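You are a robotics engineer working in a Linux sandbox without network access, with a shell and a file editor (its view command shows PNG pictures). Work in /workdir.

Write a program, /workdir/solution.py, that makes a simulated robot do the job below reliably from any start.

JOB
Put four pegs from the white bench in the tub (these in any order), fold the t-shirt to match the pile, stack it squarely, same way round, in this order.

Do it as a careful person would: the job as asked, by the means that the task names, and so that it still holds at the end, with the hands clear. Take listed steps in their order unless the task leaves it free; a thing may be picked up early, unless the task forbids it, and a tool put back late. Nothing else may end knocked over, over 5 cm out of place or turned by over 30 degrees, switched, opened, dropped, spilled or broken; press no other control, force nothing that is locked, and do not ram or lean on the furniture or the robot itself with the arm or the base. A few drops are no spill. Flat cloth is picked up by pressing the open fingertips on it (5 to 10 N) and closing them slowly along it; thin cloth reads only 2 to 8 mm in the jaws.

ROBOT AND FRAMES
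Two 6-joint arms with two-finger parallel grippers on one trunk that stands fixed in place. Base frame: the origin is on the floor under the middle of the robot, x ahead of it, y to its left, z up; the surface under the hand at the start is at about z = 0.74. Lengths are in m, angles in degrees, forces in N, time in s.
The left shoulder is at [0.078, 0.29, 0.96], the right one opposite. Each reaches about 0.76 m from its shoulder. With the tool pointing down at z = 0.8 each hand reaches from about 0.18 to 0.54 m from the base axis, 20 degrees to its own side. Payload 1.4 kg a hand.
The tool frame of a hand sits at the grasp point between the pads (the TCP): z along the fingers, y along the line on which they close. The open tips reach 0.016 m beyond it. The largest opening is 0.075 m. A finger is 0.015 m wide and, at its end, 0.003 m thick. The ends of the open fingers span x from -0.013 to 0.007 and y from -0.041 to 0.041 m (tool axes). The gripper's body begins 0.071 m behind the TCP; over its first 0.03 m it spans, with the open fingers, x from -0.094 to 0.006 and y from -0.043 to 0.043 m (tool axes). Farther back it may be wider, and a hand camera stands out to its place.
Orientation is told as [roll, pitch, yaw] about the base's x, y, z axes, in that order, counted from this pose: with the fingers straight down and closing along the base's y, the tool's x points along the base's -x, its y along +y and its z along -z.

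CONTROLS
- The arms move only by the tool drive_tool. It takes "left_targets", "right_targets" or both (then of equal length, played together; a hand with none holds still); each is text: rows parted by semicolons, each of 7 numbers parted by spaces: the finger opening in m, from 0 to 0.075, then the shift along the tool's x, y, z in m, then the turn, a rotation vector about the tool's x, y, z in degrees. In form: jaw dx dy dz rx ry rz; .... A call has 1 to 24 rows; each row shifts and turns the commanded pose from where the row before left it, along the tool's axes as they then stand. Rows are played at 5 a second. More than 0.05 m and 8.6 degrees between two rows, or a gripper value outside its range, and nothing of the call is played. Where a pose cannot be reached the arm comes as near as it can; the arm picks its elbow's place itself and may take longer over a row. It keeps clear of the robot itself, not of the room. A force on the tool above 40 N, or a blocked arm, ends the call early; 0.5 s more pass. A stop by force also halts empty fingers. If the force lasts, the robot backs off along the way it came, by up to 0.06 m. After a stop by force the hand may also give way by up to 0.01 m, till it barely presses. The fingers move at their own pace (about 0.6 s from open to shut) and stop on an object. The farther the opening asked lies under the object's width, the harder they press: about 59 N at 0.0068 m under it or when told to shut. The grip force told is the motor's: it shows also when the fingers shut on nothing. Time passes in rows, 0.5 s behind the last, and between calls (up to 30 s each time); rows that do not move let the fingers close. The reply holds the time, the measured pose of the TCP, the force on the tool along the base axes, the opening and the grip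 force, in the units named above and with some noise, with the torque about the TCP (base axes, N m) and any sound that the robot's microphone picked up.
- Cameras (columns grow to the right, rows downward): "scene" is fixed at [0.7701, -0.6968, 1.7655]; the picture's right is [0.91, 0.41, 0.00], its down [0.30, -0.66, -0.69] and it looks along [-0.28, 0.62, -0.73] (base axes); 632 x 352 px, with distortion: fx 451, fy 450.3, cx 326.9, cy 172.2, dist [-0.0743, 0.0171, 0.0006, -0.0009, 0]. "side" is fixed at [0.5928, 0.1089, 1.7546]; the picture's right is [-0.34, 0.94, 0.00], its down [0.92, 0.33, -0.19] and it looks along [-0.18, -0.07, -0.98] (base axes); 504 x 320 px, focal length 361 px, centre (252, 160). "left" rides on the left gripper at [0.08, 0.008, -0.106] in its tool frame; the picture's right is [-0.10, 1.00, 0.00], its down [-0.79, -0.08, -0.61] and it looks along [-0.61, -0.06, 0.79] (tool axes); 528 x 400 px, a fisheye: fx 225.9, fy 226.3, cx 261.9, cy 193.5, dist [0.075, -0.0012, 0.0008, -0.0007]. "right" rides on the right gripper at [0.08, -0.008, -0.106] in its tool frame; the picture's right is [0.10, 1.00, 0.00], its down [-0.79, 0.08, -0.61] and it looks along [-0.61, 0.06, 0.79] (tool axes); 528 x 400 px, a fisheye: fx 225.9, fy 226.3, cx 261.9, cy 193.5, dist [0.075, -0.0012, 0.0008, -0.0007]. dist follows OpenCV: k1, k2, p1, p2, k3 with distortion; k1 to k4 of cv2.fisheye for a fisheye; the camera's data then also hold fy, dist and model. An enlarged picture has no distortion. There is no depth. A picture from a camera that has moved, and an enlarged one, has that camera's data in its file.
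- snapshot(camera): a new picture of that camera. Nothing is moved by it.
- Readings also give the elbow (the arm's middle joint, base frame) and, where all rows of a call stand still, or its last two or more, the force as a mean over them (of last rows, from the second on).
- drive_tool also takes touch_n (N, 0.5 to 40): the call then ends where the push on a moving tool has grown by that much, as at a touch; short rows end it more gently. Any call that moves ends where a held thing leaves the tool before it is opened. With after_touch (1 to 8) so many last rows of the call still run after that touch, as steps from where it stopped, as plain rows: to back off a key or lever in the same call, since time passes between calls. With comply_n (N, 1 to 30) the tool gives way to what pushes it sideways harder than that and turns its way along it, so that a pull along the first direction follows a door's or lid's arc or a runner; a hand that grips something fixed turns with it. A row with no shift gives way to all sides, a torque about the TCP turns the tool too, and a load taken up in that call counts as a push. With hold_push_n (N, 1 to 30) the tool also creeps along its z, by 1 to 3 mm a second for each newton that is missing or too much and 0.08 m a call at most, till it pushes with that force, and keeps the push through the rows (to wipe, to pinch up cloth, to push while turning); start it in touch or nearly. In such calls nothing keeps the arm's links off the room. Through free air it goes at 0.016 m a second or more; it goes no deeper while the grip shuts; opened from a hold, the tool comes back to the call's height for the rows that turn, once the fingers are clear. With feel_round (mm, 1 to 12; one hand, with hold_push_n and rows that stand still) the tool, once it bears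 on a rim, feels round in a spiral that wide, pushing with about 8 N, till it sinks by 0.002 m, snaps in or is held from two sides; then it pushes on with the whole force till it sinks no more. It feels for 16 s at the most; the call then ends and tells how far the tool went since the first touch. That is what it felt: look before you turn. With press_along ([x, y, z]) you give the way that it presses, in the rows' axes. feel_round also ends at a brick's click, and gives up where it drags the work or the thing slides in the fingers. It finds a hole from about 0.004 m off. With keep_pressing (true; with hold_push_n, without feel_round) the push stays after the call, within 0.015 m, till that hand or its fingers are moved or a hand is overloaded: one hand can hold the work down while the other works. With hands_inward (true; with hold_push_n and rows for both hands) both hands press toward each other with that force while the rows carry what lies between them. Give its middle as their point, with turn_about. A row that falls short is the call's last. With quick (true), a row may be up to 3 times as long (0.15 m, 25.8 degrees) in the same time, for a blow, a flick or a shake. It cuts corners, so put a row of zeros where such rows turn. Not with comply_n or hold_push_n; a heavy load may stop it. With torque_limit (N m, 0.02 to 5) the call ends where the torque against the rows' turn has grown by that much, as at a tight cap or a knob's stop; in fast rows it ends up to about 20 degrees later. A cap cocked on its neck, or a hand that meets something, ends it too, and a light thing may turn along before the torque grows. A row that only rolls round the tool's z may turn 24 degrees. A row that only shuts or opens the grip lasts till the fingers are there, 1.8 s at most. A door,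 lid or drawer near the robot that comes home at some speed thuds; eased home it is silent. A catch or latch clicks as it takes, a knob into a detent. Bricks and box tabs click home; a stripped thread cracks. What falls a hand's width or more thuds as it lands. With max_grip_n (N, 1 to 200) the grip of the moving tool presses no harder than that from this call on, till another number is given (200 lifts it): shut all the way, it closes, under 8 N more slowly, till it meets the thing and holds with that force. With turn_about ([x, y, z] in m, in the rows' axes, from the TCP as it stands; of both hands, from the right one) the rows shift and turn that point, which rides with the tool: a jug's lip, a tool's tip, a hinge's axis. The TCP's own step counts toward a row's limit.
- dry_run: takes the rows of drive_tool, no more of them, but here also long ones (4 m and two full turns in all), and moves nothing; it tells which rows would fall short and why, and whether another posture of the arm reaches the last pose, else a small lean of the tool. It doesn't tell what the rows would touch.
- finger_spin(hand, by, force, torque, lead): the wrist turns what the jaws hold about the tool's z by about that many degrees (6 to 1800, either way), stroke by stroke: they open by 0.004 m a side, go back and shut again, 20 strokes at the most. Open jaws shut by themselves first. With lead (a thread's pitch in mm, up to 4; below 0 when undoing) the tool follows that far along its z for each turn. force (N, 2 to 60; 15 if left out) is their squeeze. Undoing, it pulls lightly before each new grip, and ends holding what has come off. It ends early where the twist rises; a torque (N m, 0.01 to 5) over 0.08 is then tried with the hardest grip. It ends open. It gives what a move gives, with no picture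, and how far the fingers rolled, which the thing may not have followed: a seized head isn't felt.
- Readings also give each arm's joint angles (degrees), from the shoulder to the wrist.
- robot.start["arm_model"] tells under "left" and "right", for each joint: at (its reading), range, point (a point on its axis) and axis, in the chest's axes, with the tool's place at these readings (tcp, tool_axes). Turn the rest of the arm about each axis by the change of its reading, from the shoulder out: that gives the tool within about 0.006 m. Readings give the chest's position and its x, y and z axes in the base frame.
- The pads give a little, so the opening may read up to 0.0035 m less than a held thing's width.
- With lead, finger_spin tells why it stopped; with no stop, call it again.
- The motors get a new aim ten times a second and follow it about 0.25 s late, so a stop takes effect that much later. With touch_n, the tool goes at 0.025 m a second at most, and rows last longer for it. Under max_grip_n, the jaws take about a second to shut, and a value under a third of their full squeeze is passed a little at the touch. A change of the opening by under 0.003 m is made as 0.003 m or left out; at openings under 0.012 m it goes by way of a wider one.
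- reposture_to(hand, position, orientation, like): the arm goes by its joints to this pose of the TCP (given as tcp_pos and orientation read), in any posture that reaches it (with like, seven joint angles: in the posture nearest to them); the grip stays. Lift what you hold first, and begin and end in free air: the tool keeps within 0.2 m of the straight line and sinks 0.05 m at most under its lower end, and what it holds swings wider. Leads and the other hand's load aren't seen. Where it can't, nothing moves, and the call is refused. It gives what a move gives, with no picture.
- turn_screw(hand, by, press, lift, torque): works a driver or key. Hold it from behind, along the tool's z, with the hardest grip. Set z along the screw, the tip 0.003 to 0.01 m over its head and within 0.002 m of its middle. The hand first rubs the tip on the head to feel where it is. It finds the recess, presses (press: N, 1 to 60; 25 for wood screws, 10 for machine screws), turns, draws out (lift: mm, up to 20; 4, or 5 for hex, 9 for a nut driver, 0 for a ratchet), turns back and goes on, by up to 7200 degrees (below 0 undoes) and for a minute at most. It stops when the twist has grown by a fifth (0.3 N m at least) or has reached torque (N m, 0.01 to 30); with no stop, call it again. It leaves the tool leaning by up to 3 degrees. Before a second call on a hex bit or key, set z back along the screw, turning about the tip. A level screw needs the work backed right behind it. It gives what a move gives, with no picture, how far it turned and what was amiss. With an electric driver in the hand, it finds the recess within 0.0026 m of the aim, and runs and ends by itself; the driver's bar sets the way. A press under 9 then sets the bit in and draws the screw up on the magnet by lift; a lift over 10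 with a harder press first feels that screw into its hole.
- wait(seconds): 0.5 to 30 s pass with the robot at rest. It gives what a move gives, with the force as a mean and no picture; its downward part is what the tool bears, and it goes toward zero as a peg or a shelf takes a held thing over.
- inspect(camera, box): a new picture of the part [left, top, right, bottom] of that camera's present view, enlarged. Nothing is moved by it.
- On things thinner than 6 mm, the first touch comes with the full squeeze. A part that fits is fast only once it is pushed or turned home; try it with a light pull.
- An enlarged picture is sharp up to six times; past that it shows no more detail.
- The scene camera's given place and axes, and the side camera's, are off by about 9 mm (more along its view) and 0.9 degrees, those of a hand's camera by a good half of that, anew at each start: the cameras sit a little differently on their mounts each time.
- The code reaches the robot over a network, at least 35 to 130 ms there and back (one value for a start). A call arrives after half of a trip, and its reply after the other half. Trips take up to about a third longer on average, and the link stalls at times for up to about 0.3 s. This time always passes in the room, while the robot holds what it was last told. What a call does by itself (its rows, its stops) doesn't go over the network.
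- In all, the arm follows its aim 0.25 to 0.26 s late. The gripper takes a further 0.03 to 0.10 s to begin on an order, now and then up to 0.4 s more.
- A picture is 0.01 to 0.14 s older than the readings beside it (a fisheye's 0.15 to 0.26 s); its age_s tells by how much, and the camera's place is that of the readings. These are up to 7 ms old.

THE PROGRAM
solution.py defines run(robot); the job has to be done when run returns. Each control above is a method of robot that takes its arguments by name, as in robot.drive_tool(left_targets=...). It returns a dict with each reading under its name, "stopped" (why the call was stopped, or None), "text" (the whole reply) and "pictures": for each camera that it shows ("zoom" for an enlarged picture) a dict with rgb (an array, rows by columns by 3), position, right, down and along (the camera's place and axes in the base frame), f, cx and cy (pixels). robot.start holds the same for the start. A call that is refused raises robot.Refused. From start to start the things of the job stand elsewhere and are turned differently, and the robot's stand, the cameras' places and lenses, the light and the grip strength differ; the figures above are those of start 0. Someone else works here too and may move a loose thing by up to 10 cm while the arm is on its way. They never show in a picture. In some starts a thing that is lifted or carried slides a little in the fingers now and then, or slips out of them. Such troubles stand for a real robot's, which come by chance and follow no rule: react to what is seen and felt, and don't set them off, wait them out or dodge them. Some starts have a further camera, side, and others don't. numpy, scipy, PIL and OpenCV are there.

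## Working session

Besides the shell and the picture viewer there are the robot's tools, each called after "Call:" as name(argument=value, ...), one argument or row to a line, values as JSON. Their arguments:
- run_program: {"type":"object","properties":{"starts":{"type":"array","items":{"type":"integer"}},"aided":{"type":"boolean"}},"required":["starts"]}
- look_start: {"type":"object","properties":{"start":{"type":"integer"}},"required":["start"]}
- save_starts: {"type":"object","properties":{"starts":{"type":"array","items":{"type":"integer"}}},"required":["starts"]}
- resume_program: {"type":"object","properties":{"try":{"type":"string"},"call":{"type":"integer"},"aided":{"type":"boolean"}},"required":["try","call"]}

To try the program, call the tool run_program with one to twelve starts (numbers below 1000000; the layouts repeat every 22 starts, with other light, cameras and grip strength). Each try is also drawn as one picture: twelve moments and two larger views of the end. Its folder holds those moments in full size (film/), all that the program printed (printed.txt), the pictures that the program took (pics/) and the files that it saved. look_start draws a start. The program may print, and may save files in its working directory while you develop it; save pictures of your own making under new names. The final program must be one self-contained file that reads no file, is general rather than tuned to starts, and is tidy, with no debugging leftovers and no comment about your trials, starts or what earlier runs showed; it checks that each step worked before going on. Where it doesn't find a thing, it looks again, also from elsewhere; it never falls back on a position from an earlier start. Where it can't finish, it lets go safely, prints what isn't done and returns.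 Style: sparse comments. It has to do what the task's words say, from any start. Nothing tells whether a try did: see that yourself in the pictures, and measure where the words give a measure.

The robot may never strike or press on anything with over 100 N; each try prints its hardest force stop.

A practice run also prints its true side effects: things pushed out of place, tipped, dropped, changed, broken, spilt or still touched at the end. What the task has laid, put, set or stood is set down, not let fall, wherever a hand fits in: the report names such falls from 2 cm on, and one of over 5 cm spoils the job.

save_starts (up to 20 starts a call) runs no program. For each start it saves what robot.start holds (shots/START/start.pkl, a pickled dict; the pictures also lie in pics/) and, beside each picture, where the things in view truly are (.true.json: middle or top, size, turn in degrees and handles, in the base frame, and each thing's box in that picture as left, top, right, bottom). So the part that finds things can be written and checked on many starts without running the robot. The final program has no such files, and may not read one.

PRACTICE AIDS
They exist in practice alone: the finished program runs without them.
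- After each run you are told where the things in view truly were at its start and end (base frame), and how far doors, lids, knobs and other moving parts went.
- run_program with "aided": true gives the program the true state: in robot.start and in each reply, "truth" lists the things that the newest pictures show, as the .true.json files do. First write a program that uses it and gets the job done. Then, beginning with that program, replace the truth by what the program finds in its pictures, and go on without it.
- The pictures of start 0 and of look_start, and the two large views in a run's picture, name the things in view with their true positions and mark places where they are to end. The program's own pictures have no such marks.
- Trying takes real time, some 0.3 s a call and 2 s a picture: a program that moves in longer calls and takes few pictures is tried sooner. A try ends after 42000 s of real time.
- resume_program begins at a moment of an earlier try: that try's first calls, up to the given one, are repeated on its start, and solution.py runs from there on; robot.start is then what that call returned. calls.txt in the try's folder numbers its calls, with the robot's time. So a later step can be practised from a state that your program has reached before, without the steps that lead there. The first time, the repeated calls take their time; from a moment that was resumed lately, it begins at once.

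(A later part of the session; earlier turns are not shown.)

```bash
cd /workdir && cat src/d_see.py src/e_bench.py
```

```text
# ---------------------------------------------------------------- seeing

COLOURS = {
    "cloth": lambda r, g, b: (g > 1.3 * r + 0.015) & (b > 1.2 * r) & (g > 0.78 * b),
    "red": lambda r, g, b: (r > 1.55 * g + 0.03) & (r > 1.5 * b) & (g - b < 0.33 * (r - g)),
    "yellow": lambda r, g, b: (b < 0.6 * g - 0.03) & (g > 0.62 * r) & (r > 0.95 * g),
    "floor": lambda r, g, b: (r > 1.2 * g + 0.01) & (g > 1.12 * b),
    "white": lambda r, g, b: (g > 0.4) & (r < 1.2 * g) & (g < 1.15 * r) & (g < 1.3 * b) & (b < 1.2 * g),
}
SOLIDS = {"garment": "cloth", "tub": "yellow"}
MARK_HEIGHT = {"peg": BENCH + 0.008, "tub": BENCH + 0.028, "print": BENCH + 0.04}

Mark = namedtuple("Mark", "kind frame ray")
Outline = namedtuple("Outline", "points normals")
Match = namedtuple("Match", "score frame found")


class Grid:
    """A metric raster over a part of the bench."""

    def __init__(self, low, high, step):
        self.low, self.step = np.array(low, float), step
        self.xy = np.dstack(np.meshgrid(*(np.arange(a, b, step) for a, b in zip(low, high)), indexing="ij"))

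    def sample(self, image, points):
        cells = np.moveaxis((np.asarray(points) - self.low) / self.step, -1, 0)
        return ndimage.map_coordinates(image.astype(np.float32), cells.reshape(2, -1), order=1).reshape(cells.shape[1:])

    def within(self, frame, half):
        return (abs(frame.local(self.xy)) < half).all(-1)

    def blobs(self, mask, least):
        """The connected parts of a mask that have at least this area, the largest first."""
        _, labels, stats, _ = cv2.connectedComponentsWithStats(mask.astype(np.uint8))
        areas = stats[:, cv2.CC_STAT_AREA] * self.step ** 2
        return [labels == k for k in np.argsort(-areas) if k and areas[k] >= least]

    def outline(self, mask):
        rings = cv2.findContours(mask.astype(np.uint8), cv2.RETR_EXTERNAL, cv2.CHAIN_APPROX_NONE)[0]
        ring = self.low + max(rings, key=len)[:, 0, ::-1] * self.step
        points, normals = outline_of(ndimage.gaussian_filter1d(ring, 1, axis=0, mode="wrap"))
        return Outline(points + normals * self.step / 2, normals)


def morph(mask, operation, cells):
    disc = cv2.getStructuringElement(cv2.MORPH_ELLIPSE, (2 * cells + 1,) * 2)
    return cv2.morphologyEx(mask.astype(np.uint8), operation, disc) > 0


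def filled(mask):
    rings = cv2.findContours(mask.astype(np.uint8), cv2.RETR_EXTERNAL, cv2.CHAIN_APPROX_SIMPLE)[0]
    return cv2.drawContours(np.zeros(mask.shape, np.uint8), rings, -1, 1, -1) > 0


def box_of(points):
    """The least rectangle round the points: a frame along its length, and its size."""
    centre, size, angle = cv2.minAreaRect(np.float32(points))
    return Frame(centre, angle + 90 * (size[0] < size[1])), np.sort(size)[::-1]


def corners_of(half):
    return np.array([[1, 1], [-1, 1], [-1, -1], [1, -1]]) * half


def outline_of(polygon):
    """Points a centimetre apart along a closed line, anticlockwise, with outward normals."""
    ring = np.vstack([polygon, polygon[:1]])
    if cv2.contourArea(np.float32(ring), True) < 0:
        ring = ring[::-1]
    along = np.r_[0, np.cumsum(norm(np.diff(ring, axis=0)))]
    marks = np.linspace(0, along[-1], max(int(along[-1] / 0.01), 4), endpoint=False)
    points = np.c_[np.interp(marks, along, ring[:, 0]), np.interp(marks, along, ring[:, 1])]
    return Outline(points, way(heading(np.roll(points, -1, 0) - np.roll(points, 1, 0)) - 90))


def settle(outline, shape, frame):
    """Slides a shape onto those stretches of an outline that nearly agree with it."""
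    tree = cKDTree(np.c_[shape.points, 0.02 * shape.normals])
    for reach in (0.03, 0.022, 0.016, 0.014, 0.014):
        points = frame.local(outline.points)
        gap, near = tree.query(np.c_[points, 0.02 * outline.normals @ frame.axes.T])
        normals, weight = shape.normals[near], np.maximum(1 - (gap / reach) ** 2, 0)
        slope = np.c_[normals, points[:, 0] * normals[:, 1] - points[:, 1] * normals[:, 0]] * weight[:, None]
        miss = ((points - shape.points[near]) * normals).sum(1)
        step = np.linalg.solve(slope.T @ slope + np.diag([0.3, 0.3, 0.01]), slope.T @ (miss * weight))
        frame = Frame(frame.world(step[:2]), frame.yaw + np.degrees(step[2]))
    ring = np.float32(shape.points)
    beyond = sum(cv2.pointPolygonTest(ring, point, True) < -0.018 for point in points.tolist())
    seen = cKDTree(np.c_[points, 0.02 * outline.normals @ frame.axes.T]).query(tree.data)[0] < 0.017
    return Match(0.01 * (np.maximum(1 - (gap / 0.02) ** 2, 0).sum() - 0.5 * beyond), frame, seen)


def matches(outline, shape, count=8):
    """The best ways to lay a shape on an outline, by letting edges of like direction vote."""
    centre, middle = outline.points.mean(0), shape.points.mean(0)
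    turns = np.round((heading(outline.normals)[:, None] - heading(shape.normals)) / 4).astype(int)
    turns = (turns[..., None] + np.arange(-2, 3)) % 90
    turned = np.array([Frame((0, 0), 4 * k).world(shape.points - middle) for k in range(90)])
    cells = (outline.points - centre)[:, None, None] - turned[turns, np.arange(len(shape.points))[:, None]]
    cells = np.round(cells / 0.01).astype(int) + 32
    keep = ((cells >= 0) & (cells < 64)).all(-1)
    votes = np.bincount((turns * 4096 + cells[..., 0] * 64 + cells[..., 1])[keep], minlength=90 * 4096)
    votes = cv2.blur(votes.reshape(-1, 64).astype(np.float32), (3, 3)).reshape(90, 64, 64)
    found = []
    for _ in range(count):
        k, i, j = np.unravel_index(votes.argmax(), votes.shape)
        votes[np.arange(k - 3, k + 4) % 90, max(i - 5, 0):i + 6, max(j - 5, 0):j + 6] = 0
        guess = Frame(centre + 0.01 * np.array([i - 32, j - 32]), 4 * k)
        found.append(settle(outline, shape, Frame(guess.world(-middle), guess.yaw)))
    return sorted(found, key=lambda match: -match.score)


class Sight(View):
    """A picture together with the arms' posture, sorted into colours."""

    def __init__(self, picture, name, body):
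        super().__init__(picture, name)
        self.joints, self.jaws = {h: body.joints(h) for h in HANDS}, {h: body.width(h) for h in HANDS}
        pos, axes = body.reading(name) if name in HANDS else (np.zeros(3), np.eye(3))
        self.mount = axes.T @ (self.pos - pos), axes.T @ self.axes
        self.seat = name, name in HANDS and abs(self.joints[name] - PARK).max() < 4
        self.masks = {}
        patch = self.project(at(Grid((0.3, -0.65), (0.8, 0.4), 0.02).xy, BENCH))
        patch = self.rgb[tuple(patch[self.inside(patch)].astype(int).T[::-1])]
        patch = patch if len(patch) > 20 else self.rgb[::8, ::8].reshape(-1, 3)
        white = np.median(patch[patch.min(1) >= np.percentile(patch.min(1), 80)], 0)
        self.colour = np.moveaxis(self.rgb / np.float32(np.maximum(white, 1)), -1, 0)
        self.masks["clear"] = self.unhidden(body)

    def unhidden(self, body):
        """Where neither an arm nor the trunk is in the way."""
        clear = np.ones(self.rgb.shape[:2], np.float32)
        ring = way(np.arange(0, 360, 30))
        frame, half, _, top = body.room.boxes["trunk"]
        edge = outline_of(frame.world(corners_of(half))).points
        shapes = [np.vstack([at(edge, top - 0.01), at(edge, top - 0.05)])]
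        for hand in HANDS:
            balls = body.arm[hand].balls(self.joints[hand], self.jaws[hand])
            if hand == self.name:
                pos, axes = body.reading(hand)
                side = np.array([[0.005, 0.022], [0.034, -0.05], [0.022, -0.1], [0, -0.15]]) + [self.jaws[hand] / 2, 0]
                edge = outline_of(np.vstack([side, side[::-1] * [-1, 1]])).points
                shapes.append(pos + 0.006 * axes[:, 0] + edge @ axes[:, 1:].T)
                balls = balls[:9]
            for ball in balls:
                ray = unit(ball[:3] - self.pos)
                across = unit(np.cross(ray, [0.6, 0.8, 0.01]))
                shapes.append(ball[:3] + (ball[3] + 0.015) * ring @ [across, np.cross(ray, across)])
        for pixels in map(self.project, shapes):
            pixels = pixels[pixels[:, 0] > -9e3]
            if len(pixels) > 2:
                cv2.fillConvexPoly(clear, cv2.convexHull(np.int32(pixels)), 0)
        return clear

    def mask(self, colour):
        if colour not in self.masks:
            if colour in SOLIDS:
                mask = filled(morph(self.mask(SOLIDS[colour]), cv2.MORPH_CLOSE, 1))
            else:
                mask = COLOURS[colour](*self.colour)
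            self.masks[colour] = mask.astype(np.float32)
        return self.masks[colour]

    def map(self, colours, grid, z):
        """These masks as they fall on the grid at height z."""
        pixels = self.project(at(grid.xy, z)).astype(np.float32)
        return [cv2.remap(self.mask(colour), pixels, None, cv2.INTER_LINEAR) for colour in colours]

    def marks(self):
        """The pegs, the tub and the yellow of a shirt's print, where they are wholly in view."""
        found = []
        for kind, colour in (("peg", "red"), ("tub", "yellow"), ("print", "yellow")):
            mask = morph(self.mask(colour), cv2.MORPH_CLOSE, 2).astype(np.uint8)
            for ring in cv2.findContours(mask, cv2.RETR_EXTERNAL, cv2.CHAIN_APPROX_NONE)[0]:
                ring = ring[:, 0]
                if len(ring) < 14 or not self.inside(ring, 2).all() or not self.mask("clear")[tuple(ring.T[::-1])].all():
                    continue
                hull = self.ground(cv2.convexHull(ring)[:, 0], MARK_HEIGHT[kind])
                box, (length, width) = box_of(hull)
                fits = {"peg": 0.05 < length < 0.115 and 0.007 < width < 0.048,
                        "tub": 0.11 < length < 0.22 and 0.085 < width < 0.19,
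                        "print": 0.12 < length < 0.21 and 0.025 < width < 0.07}[kind]
                if fits and 0.1 < box.origin[0] < 0.9 and abs(box.origin[1]) < 0.8 \
                        and self.local_rays(ring)[:, 2].min() > 0.52:
                    mass = cv2.moments(np.float32(hull * 1000))
                    centre = np.array([mass["m10"], mass["m01"]]) / mass["m00"] / 1000
                    yaw = heading([mass["mu20"] - mass["mu02"], 2 * mass["mu11"]]) / 2
                    found.append(Mark(kind, Frame(centre, yaw), unit(at(centre, MARK_HEIGHT[kind]) - self.pos) @ self.axes))
        return found


def footprint(sights, colour, grid, heights, unseen=0.0):
    """How surely each cell has the colour at all these heights; steep views count the most."""
    total, weights = unseen * 1e-6, 1e-6
    for sight in sights:
        shown, clear = np.min([sight.map((colour, "clear"), grid, z) for z in heights], 0)
        slant = ((grid.xy - sight.pos[:2]) ** 2).sum(-1) / (sight.pos[2] - BENCH) ** 2
        weight = (clear > 0.99) / (0.15 + slant)
        total, weights = total + shown * weight, weights + weight
    return total / weights


class Eyes:
    """Takes pictures, and works out from shared marks where the cameras and the hands truly are."""

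    def __init__(self, body):
        self.body = body
        self.cameras = [name for name in ("side", "scene") + HANDS if name in body.now["pictures"]]
        self.errors = {}

    def camera_pose(self, name, joints, mount, error):
        pos, axes = self.body.arm[name].forward(joints) if name in HANDS else (np.zeros(3), np.eye(3))
        return pos + axes @ (mount[0] + error[3:]), axes @ mount[1] @ turn(error[:3])

    def correct(self, sight):
        error = self.errors.get(sight.seat, np.zeros(6))
        sight.pos, sight.axes = self.camera_pose(sight.name, sight.joints.get(sight.name), sight.mount, error)
        return sight

    def look(self, name):
        reply = self.body.robot.snapshot(camera=name)
        self.body.now = {**self.body.now, **reply}
        keep(name, self.body.now)  #DEV
        return self.correct(Sight(reply["pictures"][name], name, self.body))

    def overview(self):
        return [self.look(name) for name in self.cameras]

    def viewpoints(self, sight, marks, count):
        """Unlike working postures of one arm from which its camera sees many of the marks."""
        hand, arm, dice = sight.name, self.body.arm[sight.name], np.random.default_rng(0)
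        pos = dice.uniform([0.25, -0.2, 0.88], [0.65, 0.35, 1.1], (1500, 3)) * [1, SIGN[hand], 1]
        out = arm.bearing(pos)
        axes = facing(out + dice.uniform(-100, 100, 1500), dice.uniform(0, 55, 1500), out + dice.normal(0, 25, 1500))
        joints, room = arm.solve(pos, axes)
        clear = np.minimum(*self.body.gaps({hand: joints}, self.body.jaw)[hand]).min(1)
        joints = joints[(room.min(1) > 8) & (clear > 0.045)]
        pos, axes = self.camera_pose(hand, joints, sight.mount, np.zeros(6))
        lines = (marks - pos[:, None]) @ axes
        x, y, z = np.moveaxis(unit(lines), -1, 0)
        worth = (((z > 0.66) & (y > -0.62) & (y < 0.5 * abs(x) - 0.28)) / np.sqrt(norm(lines))).sum(1) + 0.01
        chosen, novelty = [], np.full(len(joints), 90.0)
        for _ in range(count):
            chosen.append(joints[np.argmax(worth * novelty ** 2)])
            novelty = np.minimum(novelty, norm(joints - chosen[-1]))
        return sorted(chosen, key=lambda q: -q[5])

    def pair_marks(self, sights, reach):
        """Tells which marks in these pictures are the same thing."""
        things, sightings = [], []
        for sight in sights:
            marks = sight.marks()
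            shifts = [xy - m.frame.origin for m in marks for kind, xy in things if kind == m.kind]
            shifts = np.array([shift for shift in shifts if norm(shift) < reach] or [np.zeros(2)])
            agreement = np.maximum(0.035 - norm(shifts[:, None] - shifts), 0).sum(1)
            shift = shifts[np.argmax(agreement - 0.1 * norm(shifts))]
            for mark in marks:
                gaps = [norm(xy - mark.frame.origin - shift) + (kind != mark.kind) for kind, xy in things]
                number = int(np.argmin(gaps + [0.045]))
                if number == len(things):
                    things.append((mark.kind, mark.frame.origin + shift))
                sightings.append((sight, number, mark.ray))
        return things, sightings

    def calibrate(self, sights):
        """Fits the joints' offsets, the cameras' seats and the marks' places to all sightings at once."""
        for reach in (0.1, 0.02):
            things, sightings = self.pair_marks(sights, reach)
            if len(sightings) < len(things) + 6:
                raise Failure("too few things are in view to calibrate on")
            groups = {}
            for sight, number, ray in sightings:
                groups.setdefault(sight.seat, []).append((sight, sight.joints.get(sight.name, 0), number, ray))
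            groups = {seat: [np.array(column) for column in zip(*rows)] for seat, rows in groups.items()}
            places = np.array([at(xy, MARK_HEIGHT[kind]) for kind, xy in things])
            spread = np.concatenate([[1.0, 1.4, 1.6, 2.1, 1.4, 2.1] * 2]
                                    + [np.repeat([0.4, 0.003] if name in HANDS else [0.55, 0.007], 3) for name, _ in groups]
                                    + [[0.05, 0.05, 0.001 if kind == "peg" else 0.004] for kind, _ in things])

            def misfit(x):
                bias, errors, shifts = np.split(x * spread, [12, 12 + 6 * len(groups)])
                self.errors = dict(zip(groups, errors.reshape(-1, 6)))
                for hand, offsets in zip(HANDS, bias.reshape(2, 6)):
                    self.body.arm[hand].bias = offsets
                parts = [x]
                for seat, (seen_in, joints, numbers, rays) in groups.items():
                    pos, axes = self.camera_pose(seat[0], joints, seen_in[0].mount, self.errors[seat])
                    lines = (places + shifts.reshape(-1, 3))[numbers] - pos
                    blur = np.array([0.001 if things[k][0] == "peg" else 0.003 for k in numbers])
                    miss = (unit(lines) - apply(axes, rays)) / np.hypot(0.002, blur / norm(lines))[:, None]
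                    parts.append((miss / (1 + (miss ** 2).sum(1, keepdims=True) / 9) ** 0.35).ravel())
                return np.concatenate(parts)

            misfit(optimize.least_squares(misfit, np.zeros(len(spread)), max_nfev=60).x)
            for sight in sights:
                self.correct(sight)
# ---------------------------------------------------------------- what lies on the bench

PEG_HALF = np.array([0.039, 0.009])
TUB_HALF = np.array([0.065, 0.055])
TUB_RIM = BENCH + 0.05
PILE_HALF = np.array([0.12, 0.106])
PILE_TOP = BENCH + 0.041


def distance_to(points, frame, half):
    return norm(np.maximum(abs(frame.local(points)) - half, 0))


class Bench:
    """Where the pegs, the tub, the pile and the shirt were seen last."""

    def __init__(self, body):
        self.body = body
        self.eyes = Eyes(body)
        self.grid = Grid((0.08, -0.86), (0.9, 0.68), 0.003)
        self.edge = Frame((0.16, 0), 0)
        self.sights, self.pegs = [], []
        self.tub = self.pile = self.shirt = None

    def survey(self):
        """Parks the arms and looks at the whole bench with every camera."""
        self.body.park()
        self.sights = self.eyes.overview()
        self.find_things()

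    def get_bearings(self):
        """The first survey, with a round of closer looks that calibrates the cameras and the arms."""
        self.survey()
        marks = at([thing.origin for thing in self.pegs + [self.tub] if thing] or [(0.5, 0)], BENCH)
        closer = []
        for sight in self.sights[-2:]:
            for joints in self.eyes.viewpoints(sight, marks, 6):
                Move(self.body).swing({sight.name: joints, OTHER[sight.name]: PARK}).pause(4).play()
                closer.append(self.eyes.look(sight.name))
        self.survey()
        self.eyes.calibrate(self.sights + closer)
        log("bias", [self.body.arm[h].bias for h in HANDS])  #DEV
        self.find_edge()
        self.find_things()

    def look_closer(self, hand, xy, yaw=None, height=0.27):
        """A picture by one hand from above a place, or from as near to it as the arm gets."""
        arm = self.body.arm[hand]
        xy = arm.base + unit(xy - arm.base) * np.clip(norm(xy - arm.base) + 0.03, 0.3, 0.62)
        plan = self.body.plan({hand: [Station(at(xy, BENCH + height), arm.bearing(xy) if yaw is None else yaw, SUPPLE)]})
        if not plan:
            raise Failure("the hand cannot get there to look")
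        Move(self.body).begin(plan, 0.02).pause(3).play()
        return self.eyes.look(hand)

    def search(self):
        """Looks over the bench from other places too."""
        self.survey()
        for hand in HANDS:
            for x, y in ((0.3, 0.05), (0.6, 0.1), (0.55, 0.36), (0.32, 0.36)):
                with contextlib.suppress(Failure):
                    self.sights.append(self.look_closer(hand, np.array([x, y if hand == "left" else -1.5 * y])))
        self.find_things()

    def near(self, y):
        """The x at which the bench begins."""
        return (self.edge.axes[0] @ self.edge.origin - self.edge.axes[0, 1] * np.asarray(y)) / self.edge.axes[0, 0]

    def find_edge(self):
        floor, white = (footprint(self.sights, colour, self.grid, [BENCH]) > 0.5 for colour in ("floor", "white"))
        points = self.grid.xy[1:-4][floor[:-5] & ~floor[1:-4] & morph(white, cv2.MORPH_OPEN, 5)[5:]]
        points = points[(points[:, 1] > -0.65) & (points[:, 1] < 0.4) & (points[:, 0] < 0.6)]
        best = 50
        for yaw in np.arange(-60, 60.1, 1):
            depth = np.sort(points @ way(yaw))
            support = np.searchsorted(depth, depth + 0.01) - np.arange(len(depth))
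            if len(depth) and support.max() > best:
                best, self.edge = support.max(), Frame(way(yaw) * (depth[support.argmax()] + 0.007), yaw)
        log("edge", self.edge.origin, self.edge.yaw, best)  #DEV

    def find_things(self):
        grid, room = self.grid, self.body.room
        on_bench = self.edge.local(grid.xy)[..., 0] > -0.03
        cloth = morph(footprint(self.sights, "garment", grid, [BENCH + 0.006]) > 0.6, cv2.MORPH_OPEN, 1)
        self.pile = self.find_pile(self.sights)
        loose = cloth & ~grid.within(self.pile, PILE_HALF + 0.022) if self.pile else cloth
        self.shirt = next(map(filled, grid.blobs(morph(loose, cv2.MORPH_OPEN, 2), 0.008)), None)
        self.tub = self.find_tub(self.sights, on_bench & ~cloth)
        red = morph(footprint(self.sights, "red", grid, [BENCH + 0.009]) > 0.4, cv2.MORPH_CLOSE, 1) & on_bench
        if self.tub:
            red &= ~grid.within(self.tub, TUB_HALF + 0.004)
        self.pegs = [self.peg_in(blob) for blob in grid.blobs(red, 0.0005)]
        for name in ("tub", "pile", "shirt"):
            room.boxes.pop(name, None)
        if self.tub:
            room.boxes["tub"] = self.tub, TUB_HALF, BENCH, TUB_RIM
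        if self.pile:
            room.boxes["pile"] = self.pile, PILE_HALF, BENCH, PILE_TOP
        room.wall = max([room.wall] + [thing.origin[1] + 0.075 for thing in self.pegs + [self.tub] if thing])
        log("seen", [(n, f.origin, round(f.yaw)) for n, f in [("tub", self.tub), ("pile", self.pile)] + [("peg", p) for p in self.pegs] if f])  #DEV

    def peg_in(self, blob):
        box, (length, width) = box_of(self.grid.xy[blob])
        if length < 0.1 and width < 0.033:
            return box
        return matches(self.grid.outline(blob), outline_of(corners_of(PEG_HALF)), 3)[0].frame

    def find_tub(self, sights, allowed):
        yellow = footprint(sights, "tub", self.grid, [TUB_RIM - 0.025, TUB_RIM]) > 0.55
        for blob in self.grid.blobs(morph(yellow & allowed, cv2.MORPH_CLOSE, 3), 0.005):
            box, size = box_of(self.grid.xy[blob])
            if abs(size - 2 * TUB_HALF).max() < 0.025:
                return box
        return None

    def find_pile(self, sights):
        """The printed rectangle of the right size; its frame points from the fold to the collar."""
        grid, shape, best = self.grid, outline_of(corners_of(PILE_HALF - 0.002)), Match(0.42, None, None)
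        solid = footprint(sights, "garment", grid, [BENCH + 0.008, PILE_TOP - 0.006]) > 0.55
        plain = footprint(sights, "cloth", grid, [PILE_TOP], 1.0) > 0.5
        for blob in grid.blobs(morph(solid, cv2.MORPH_CLOSE, 2), 0.025):
            outline = grid.outline(blob)
            for frame in (match.frame for match in matches(outline, shape)):
                own = distance_to(outline.points, frame, PILE_HALF) < 0.015
                printed = frame.local(grid.xy[grid.within(frame, PILE_HALF - 0.015) & ~plain])
                if own.sum() > 40 and 0.003 < len(printed) * grid.step ** 2 < 0.022 and printed[:, 0].mean() < -0.015:
                    match = settle(Outline(outline.points[own], outline.normals[own]), shape, frame)
                    best = max(best, match, key=lambda m: m.score)
        log("pile score", best.score)  #DEV
        return best.frame

    def free_spot(self, wish, radius, pegs, weights=(1, 1)):
        """The clear place within the left arm's easy reach that is nearest to the wish."""
        spots = Grid((0.3, -0.05), (0.6, 0.391), 0.01).xy.reshape(-1, 2)
        gaps = [self.edge.local(spots)[:, 0]] + [distance_to(spots, peg, PEG_HALF) for peg in pegs]
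        if self.shirt is not None:
            gaps.append(cKDTree(self.grid.xy[self.shirt][::7]).query(spots)[0])
        if "tub" in self.body.room.boxes:
            gaps.append(distance_to(spots, self.tub, TUB_HALF))
        return spots[np.argmin(norm((spots - wish) * weights) + 50 * np.maximum(radius - np.min(gaps, 0), 0))]

    def tub_has_moved(self, hand):
        """Whether the hand's camera shows bare bench where the tub was seen."""
        grid = Grid(self.tub.origin - 0.1, self.tub.origin + 0.1, 0.004)
        bare = np.prod(self.eyes.look(hand).map(("white", "clear"), grid, TUB_RIM), 0)
        log("tub moved?", bare[grid.within(self.tub, TUB_HALF - 0.008)].mean())  #DEV
        return bare[grid.within(self.tub, TUB_HALF - 0.008)].mean() > 0.12
```

```bash
cd /workdir && cat src/f_pegs.py exp/e7.py exp/devlib.py dev.py mont.py
```

```text
# ---------------------------------------------------------------- pegs and tub

TUB_SIDING = np.array([0.48, 0.39])


def cheapest(plans):
    return min(filter(None, plans), key=lambda plan: plan.cost, default=None)


def priced(plan, extra, limit=np.inf):
    return plan._replace(cost=plan.cost + extra) if plan and plan.cost < limit else None


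class Pegs:
    """Puts pegs in the tub, and shifts the tub when it is too far off or in the way."""

    def __init__(self, bench):
        self.bench, self.body = bench, bench.body
        self.stored = 0
        self.tub_home = self.tub_yaw = None

    def mind_heap(self):
        if self.bench.shirt is not None:
            box, size = box_of(self.bench.grid.xy[self.bench.shirt])
            self.body.room.boxes["shirt"] = box, np.maximum(size / 2 - 0.035, 0.01), BENCH, BENCH + 0.065

    def transfer(self, hand, peg, places, height):
        """The best plan for picking a peg up and setting it down level at one of these places."""
        plans = []
        for grip, place, flip in itertools.product((0, -0.018, 0.018), places, (0, 180)):
            here, there = peg.world([grip, 0]), Frame(place.origin, place.yaw + flip).world([grip, 0])
            out = self.body.arm[hand].bearing
            yaw = peg.yaw + out(there) - out(here)
            yaw += wrap(place.yaw + flip - yaw)
            path = [Station(at(here, BENCH + 0.1), peg.yaw), Station(at(here, BENCH + 0.03), peg.yaw, LOOSE, STIFF),
                    Station(at(here, BENCH + 0.004), peg.yaw, SQUARE, RIGID),
                    Station(at(there, BENCH + 0.15), yaw, LOOSE, STIFF), Station(at(there, BENCH + 0.07), yaw, LOOSE, STIFF),
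                    Station(at(there, height), yaw, SQUARE, RIGID)]
            if abs(wrap(yaw - peg.yaw - out(there) + out(here))) < 125:
                plans.append(priced(self.body.plan({hand: path}), 150 * abs(grip), 22))
        return cheapest(plans)

    def lanes(self):
        tub, offset = self.bench.tub, (-0.024, 0.024, -0.007, 0.009)[self.stored % 4]
        return [Frame(tub.world([offset, 0]), tub.yaw + 90), Frame(tub.world([0, 0.8 * offset]), tub.yaw)]

    def store_one(self):
        bench = self.bench
        self.mind_heap()
        if min(norm(bench.tub.origin - self.body.arm[h].base) for h in HANDS) > 0.64:
            return self.set_tub_aside()
        for peg in bench.pegs:
            for hand in HANDS:
                if self.transfer(hand, peg, self.lanes(), BENCH + 0.019):
                    self.move_peg(hand, peg, self.lanes(), BENCH + 0.019)
                    self.stored += 1
                    return
        if norm(bench.tub.origin - self.body.arm["left"].base) > 0.56:
            return self.set_tub_aside()
        peg = bench.pegs[0]
        spot = bench.free_spot((0.45, 0.1), 0.08, bench.pegs)
        places = [Frame(spot, yaw) for yaw in (-20, 20)]
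        for hand in HANDS:
            if self.transfer(hand, peg, places, BENCH + 0.007):
                return self.move_peg(hand, peg, places, BENCH + 0.007)
        self.draw_nearer(peg)

    def move_peg(self, hand, peg, places, height):
        body, plan = self.body, self.transfer(hand, peg, places, height)
        Move(body).begin(plan, 0.05).pause(3).play(max_grip_n=200)
        seen = [m.frame for m in self.bench.eyes.look(hand).marks() if m.kind == "peg"]
        seen = [f for f in seen if norm(f.origin - peg.origin) < 0.12 and norm(f.origin - self.bench.tub.origin) > 0.06
                and all(norm(f.origin - other.origin) > 0.02 for other in self.bench.pegs if other is not peg)]
        log("peg", hand, peg.origin, plan.cost, [f.origin - peg.origin for f in seen])  #DEV
        if seen:
            peg = min(seen, key=lambda f: norm(f.origin - peg.origin))
            plan = self.transfer(hand, peg, places, height)
            if not plan:
                raise Failure("the peg has moved")
        Move(body).begin(plan).take(plan, 1, speed=0.17).take(plan, 2, speed=0.05).pause(2).grip([hand], 0, 4).play()
        log("gripped", body.tip(hand), body.width(hand), body.force(hand))  #DEV
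        if not 0.008 < body.width(hand) < 0.03:
            raise Failure("the fingers missed the peg")
        Move(body).take(plan, 0).begin(plan, station=3).pause(2).play()
        if height > BENCH + 0.01 and self.bench.tub_has_moved(hand):
            self.bench.survey()
            plan = self.bench.tub and self.transfer(hand, peg, self.lanes(), height)
            if not plan:
                raise Failure("the tub has gone out of reach")
            Move(body).begin(plan, station=3).play()
        Move(body).take(plan, 4, speed=0.2).take(plan, 5, speed=0.06).play()
        log("lowered", body.tip(hand), body.width(hand), body.force(hand))  #DEV
        if body.width(hand) < 0.006:
            raise Failure("the peg slipped out")
        Move(body).grip([hand], body.width(hand) + 0.012).pause(2).take(plan, 4, speed=0.12).take(plan, 3).play()

    def draw_nearer(self, peg):
        """Slides a peg that is too far off to grip toward the robot, under the shut fingertips."""
        hand = min(HANDS, key=lambda h: norm(peg.origin - self.body.arm[h].base))
        arm = self.body.arm[hand]
        spot = min(peg.world([[-0.015, 0], [0.015, 0]]), key=lambda xy: norm(xy - arm.base))
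        out = arm.bearing(spot)
        steps = ((0.003, 0.07), (0.003, 0.03), (0.003, 0.008), (-0.07, 0.008), (-0.08, 0.08))
        plan = cheapest(self.body.plan({hand: [Station(at(spot + ahead * way(out), BENCH + up), out + spin, LOOSE, STIFF)
                                               for ahead, up in steps]}, 0.004) for spin in (-60, 0, 60))
        if not plan:
            raise Failure("a peg is out of reach")
        Move(self.body).begin(plan, 0.004).take(plan, 1, speed=0.12).take(plan, 2, speed=0.04).pause(1) \
            .take(plan, 3, speed=0.05).pause(1).take(plan, 4).play()

    def tub_in_the_way(self):
        x, y = self.bench.tub.origin
        return y < 0.355 and x < 0.85

    def set_tub_aside(self):
        self.body.room.boxes.pop("tub", None)
        spot = self.bench.free_spot(TUB_SIDING, 0.12 if self.bench.pegs else 0.085, self.bench.pegs, (1, 3))
        self.move_tub([Frame(spot, yaw) for yaw in range(0, 360, 90)])

    def tub_is_home(self):
        tub, home = self.bench.tub, self.tub_home
        return not home or tub and norm(tub.origin - home.origin) < 0.032 and abs(wrap(tub.yaw - home.yaw, 90)) < 18

    def return_tub(self):
        home = self.tub_home
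        inward = unit(self.body.arm["left"].base - home.origin)
        self.move_tub([Frame(home.origin + short * inward, home.yaw) for short in (0, 0.018)])

    def move_tub(self, goals):
        """Carries the tub by one wall, just clear of the bench, to the goal that suits the arm best."""
        body, tub, hand = self.body, self.bench.tub, "left"
        if self.tub_home:
            tub = Frame(tub.origin, self.tub_yaw + wrap(tub.yaw - self.tub_yaw, 90))
        box, options = body.room.boxes.pop("tub", None), []
        for goal, side, along in itertools.product(goals, range(4), (0, -0.018, 0.018)):
            wall = Frame((0, 0), 90 * side).world([TUB_HALF[side % 2] - 0.003, along])
            spin, yaw = wrap(goal.yaw - tub.yaw), tub.yaw + 90 * side + 90
            path = []
            for share, up in ((0, 0.09), (0, 0.035), (0, 0), (0, 0.022), (0.5, 0.022), (1, 0.022), (1, -0.002), (1, 0.08)):
                frame = Frame(tub.origin + share * (goal.origin - tub.origin), tub.yaw + share * spin)
                path.append(Station(at(frame.world(wall), TUB_RIM - 0.021 + up), yaw + share * spin,
                                    LOOSE if up else (0.4, 0.04, 0.6), STIFF if up > 0.03 else RIGID))
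            plan = abs(spin) < 100 and priced(body.plan({hand: path}, 0.04), 150 * abs(along) + abs(spin) / 30, 40)
            if plan:
                options.append((plan.cost + 200 * norm(goal.origin - goals[0].origin), plan, goal))
        if not options:
            raise Failure("the tub cannot be reached")
        _, plan, goal = min(options, key=lambda option: option[0])
        log("tub plan", plan.cost, goal.origin, goal.yaw, plan.poses[hand][2][1][:, 2])  #DEV
        if box:
            body.room.boxes["tub"] = box
        Move(body).begin(plan, 0.04).pause(2).play()
        if self.bench.tub_has_moved(hand):
            raise Failure("the tub has moved")
        Move(body).take(plan, 1, speed=0.15).take(plan, 2, speed=0.05).pause(1).grip([hand], 0, 4).pause(2).play(max_grip_n=30)
        log("tub gripped", body.tip(hand), body.width(hand), body.force(hand))  #DEV
        if body.width(hand) < 0.001:
            raise Failure("the fingers missed the tub's wall")
        self.tub_home, self.tub_yaw = self.tub_home or tub, tub.yaw + wrap(goal.yaw - tub.yaw) / 2
        Move(body).take(plan, 3, speed=0.06).take(plan, 4, 5, speed=0.13).pause(1).take(plan, 6, speed=0.04).pause(1).play()
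        self.tub_yaw = goal.yaw
        Move(body).grip([hand], 0.025).pause(2).take(plan, 7, speed=0.12).play(max_grip_n=200)
def let_go(b):
    m=Move(b);low=[h for h in HANDS if b.tip(h)[2]<.86]
    if low: m.grip(low,.04).pause(2).follow({h:[(m.last(h)[0]+UP*.07-at(way(b.arm[h].bearing(b.tip(h))),0)*.015,m.last(h)[1])] for h in low},.15).attempt(max_grip_n=200)
def run(robot):
    robot=Spy(robot); b=Body(robot); B=Bench(b); P=Pegs(B)
    B.get_bearings();back=False
    for k in range(14):
        try:
            if B.pegs: P.store_one()
            elif not back and P.tub_in_the_way(): P.mind_heap();P.set_tub_aside()
            elif not P.tub_is_home(): back=True;P.mind_heap();P.return_tub()
            else: break
        except Failure as e:
            log('FAIL',e); let_go(b)
        B.survey()
    log('END',k,P.stored,len(B.pegs))
import time, traceback, pickle, base64, zlib
np.set_printoptions(precision=3,suppress=True,linewidth=200)
_T0=time.time(); _S={'t':0,'n':0,'truth':None}
def log(*a):
    with open('log.txt','a') as f: print('[%d %.0fs %.0f]'%(_S['n'],_S['t'],time.time()-_T0),*[np.round(x,4) if isinstance(x,float) else x for x in a],file=f)
class Spy:
    def __init__(s,r):
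        s.r=r; s.start=dict(r.start); s.Refused=r.Refused; _S['truth']=r.start.get('truth')
        _S['model']=s.start.setdefault('arm_model',ARM_MODEL)
    def __getattr__(s,k):
        def f(**kw):
            _S['n']+=1
            o=getattr(s.r,k)(**kw)
            _S['t']=o.get('time_s',_S['t'])
            if 'truth' in o: _S['truth']=o['truth']
            for l in o['text'].split('\n'):
                if k in('drive_tool','wait','reposture_to') and not l.startswith(('left_','right_','chest','time_s')) and l and 'allow a turn' not in l and 'stops so far' not in l: log('  >',l[:150])
            return o
        return f
_REC=[]
def keep(name,now):
    if len(_REC)<24:
        _REC.append((name,{k:v for k,v in now.items() if k not in('pictures','truth')},now['pictures'][name]))
        if len(_REC)==24: pickle.dump((dict(_REC[0][1],arm_model=_S['model']),_REC),open('rec.pkl','wb'))
def things(name): return [t for t in _S['truth'] or [] if t['name']==name]
def shirt():
    t=things('teal t-shirt'); return t[0] if t else None
def logshirt(tag):
    t=shirt()
    log(tag,{k:v for k,v in t.items() if k in('own_corners','neck','lies_open','top_z') or k not in('name','centre','corners')} if t else None)
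def shot(robot,*cams):
    for c in cams: robot.snapshot(camera=c)
ARM_MODEL= {'left': {'at': [28.35, 11.27, 0.0, 86.38, 82.1, 89.56, 28.29], 'range': [[-148.0, 173.0], [-88.0, 118.0], [0.0, 0.0], [2.0, 175.0], [-88.0, 88.0], [2.0, 178.0], [-118.0, 118.0]], 'point': [[0.06, 0.3, -0.0409], [0.0776, 0.2905, 0.0], [0.0776, 0.2905, 0.0], [0.123, 0.266, 0.2589], [0.3437, 0.1469, 0.2858], [0.3788, 0.128, 0.2119], [0.344, 0.1464, 0.1765]], 'axis': [[0.0, 0.0, -1.0], [0.4749, 0.88, 0.0], [0.0, 0.0, 0.0], [0.4749, 0.88, 0.0], [0.4749, 0.88, 0.0], [0.88, -0.4749, 0.0043], [-0.0002, 0.0088, 1.0]], 'slides': [False, False, False, False, False, False, False], 'tcp': [0.3, 0.1453, 0.0455], 'tool_axes': [[-1.0, 0.0012, -0.0002], [0.0012, 1.0, -0.0088], [0.0002, -0.0088, -1.0]]}, 'right': {'at': [32.17, 17.88, 0.0, 84.1, 78.35, 89.82, 32.11], 'range': [[-148.0, 173.0], [-88.0, 118.0], [0.0, 0.0], [2.0, 175.0], [-88.0, 88.0], [2.0, 178.0], [-118.0, 118.0]], 'point': [[0.06, -0.3, -0.0409], [0.0769, -0.2893, 0.0], [0.0769, -0.2893, 0.0], [0.1455, -0.2462, 0.2512], [0.3589, -0.1119, 0.2591], [0.392, -0.0911, 0.1848], [0.3584, -0.1122, 0.1498]], 'axis': [[0.0, 0.0, 1.0], [-0.5325, 0.8465, 0.0], [0.0, 0.0, 0.0], [-0.5325, 0.8465, 0.0], [-0.5325, 0.8465, 0.0], [-0.8464, -0.5325, 0.0057], [-0.0065, -0.0005, -1.0]], 'slides': [False, False, False, False, False, False, False], 'tcp': [0.3135, -0.1123, 0.0191], 'tool_axes': [[-1.0, -0.001, 0.0065], [-0.001, 1.0, -0.0005], [-0.0065, -0.0005, -1.0]]}}
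import glob,pickle,json,sys,os
for _f in sorted(glob.glob('/workdir/src/[a-y]_*.py')): exec(compile(open(_f).read(),_f,'exec'))
from mont import mont
np.set_printoptions(precision=4,suppress=True,linewidth=170)
def start(s): return pickle.load(open(f'/workdir/shots/{s}/start.pkl','rb'))
def truth(s):
    T={}
    for f in glob.glob(f'/workdir/shots/{s}/pics/*.true.json'):
        for t in json.load(open(f))['things']:
            t.pop('box',None); T[json.dumps(t)]=t
    return list(T.values())
def load(png,name=None):
    d=json.load(open(png[:-4]+'.json'));d['rgb']=cv2.imread(png)[...,::-1]
    return View(d,name or png.split('_')[-1][:-4])
def ortho(v,x0=-.1,x1=1.1,y0=-1,y1=.7,res=.004,z=.74):
    X,Y=np.meshgrid(np.arange(x1,x0,-res),np.arange(y1,y0,-res),indexing='ij')
    p=v.project(np.dstack([X,Y,X*0+z])).astype(np.float32)
    return cv2.remap(v.rgb,p[...,0],p[...,1],cv2.INTER_LINEAR)[...,::-1].copy()
import cv2,numpy as np
def mont(ims,cols,out,labels=None,size=None):
    if size: ims=[cv2.resize(i,size,interpolation=cv2.INTER_AREA) for i in ims]
    h=max(i.shape[0] for i in ims);w=max(i.shape[1] for i in ims)
    rows=(len(ims)+cols-1)//cols
    M=np.zeros((rows*h,cols*w,3),np.uint8)
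    for k,i in enumerate(ims):
        if i.ndim==2: i=np.dstack([i]*3)
        r,c=divmod(k,cols);M[r*h:r*h+i.shape[0],c*w:c*w+i.shape[1]]=i
        if labels: cv2.putText(M,str(labels[k]),(c*w+4,r*h+18),0,.6,(255,0,255),2)
    cv2.imwrite(out,M)
```

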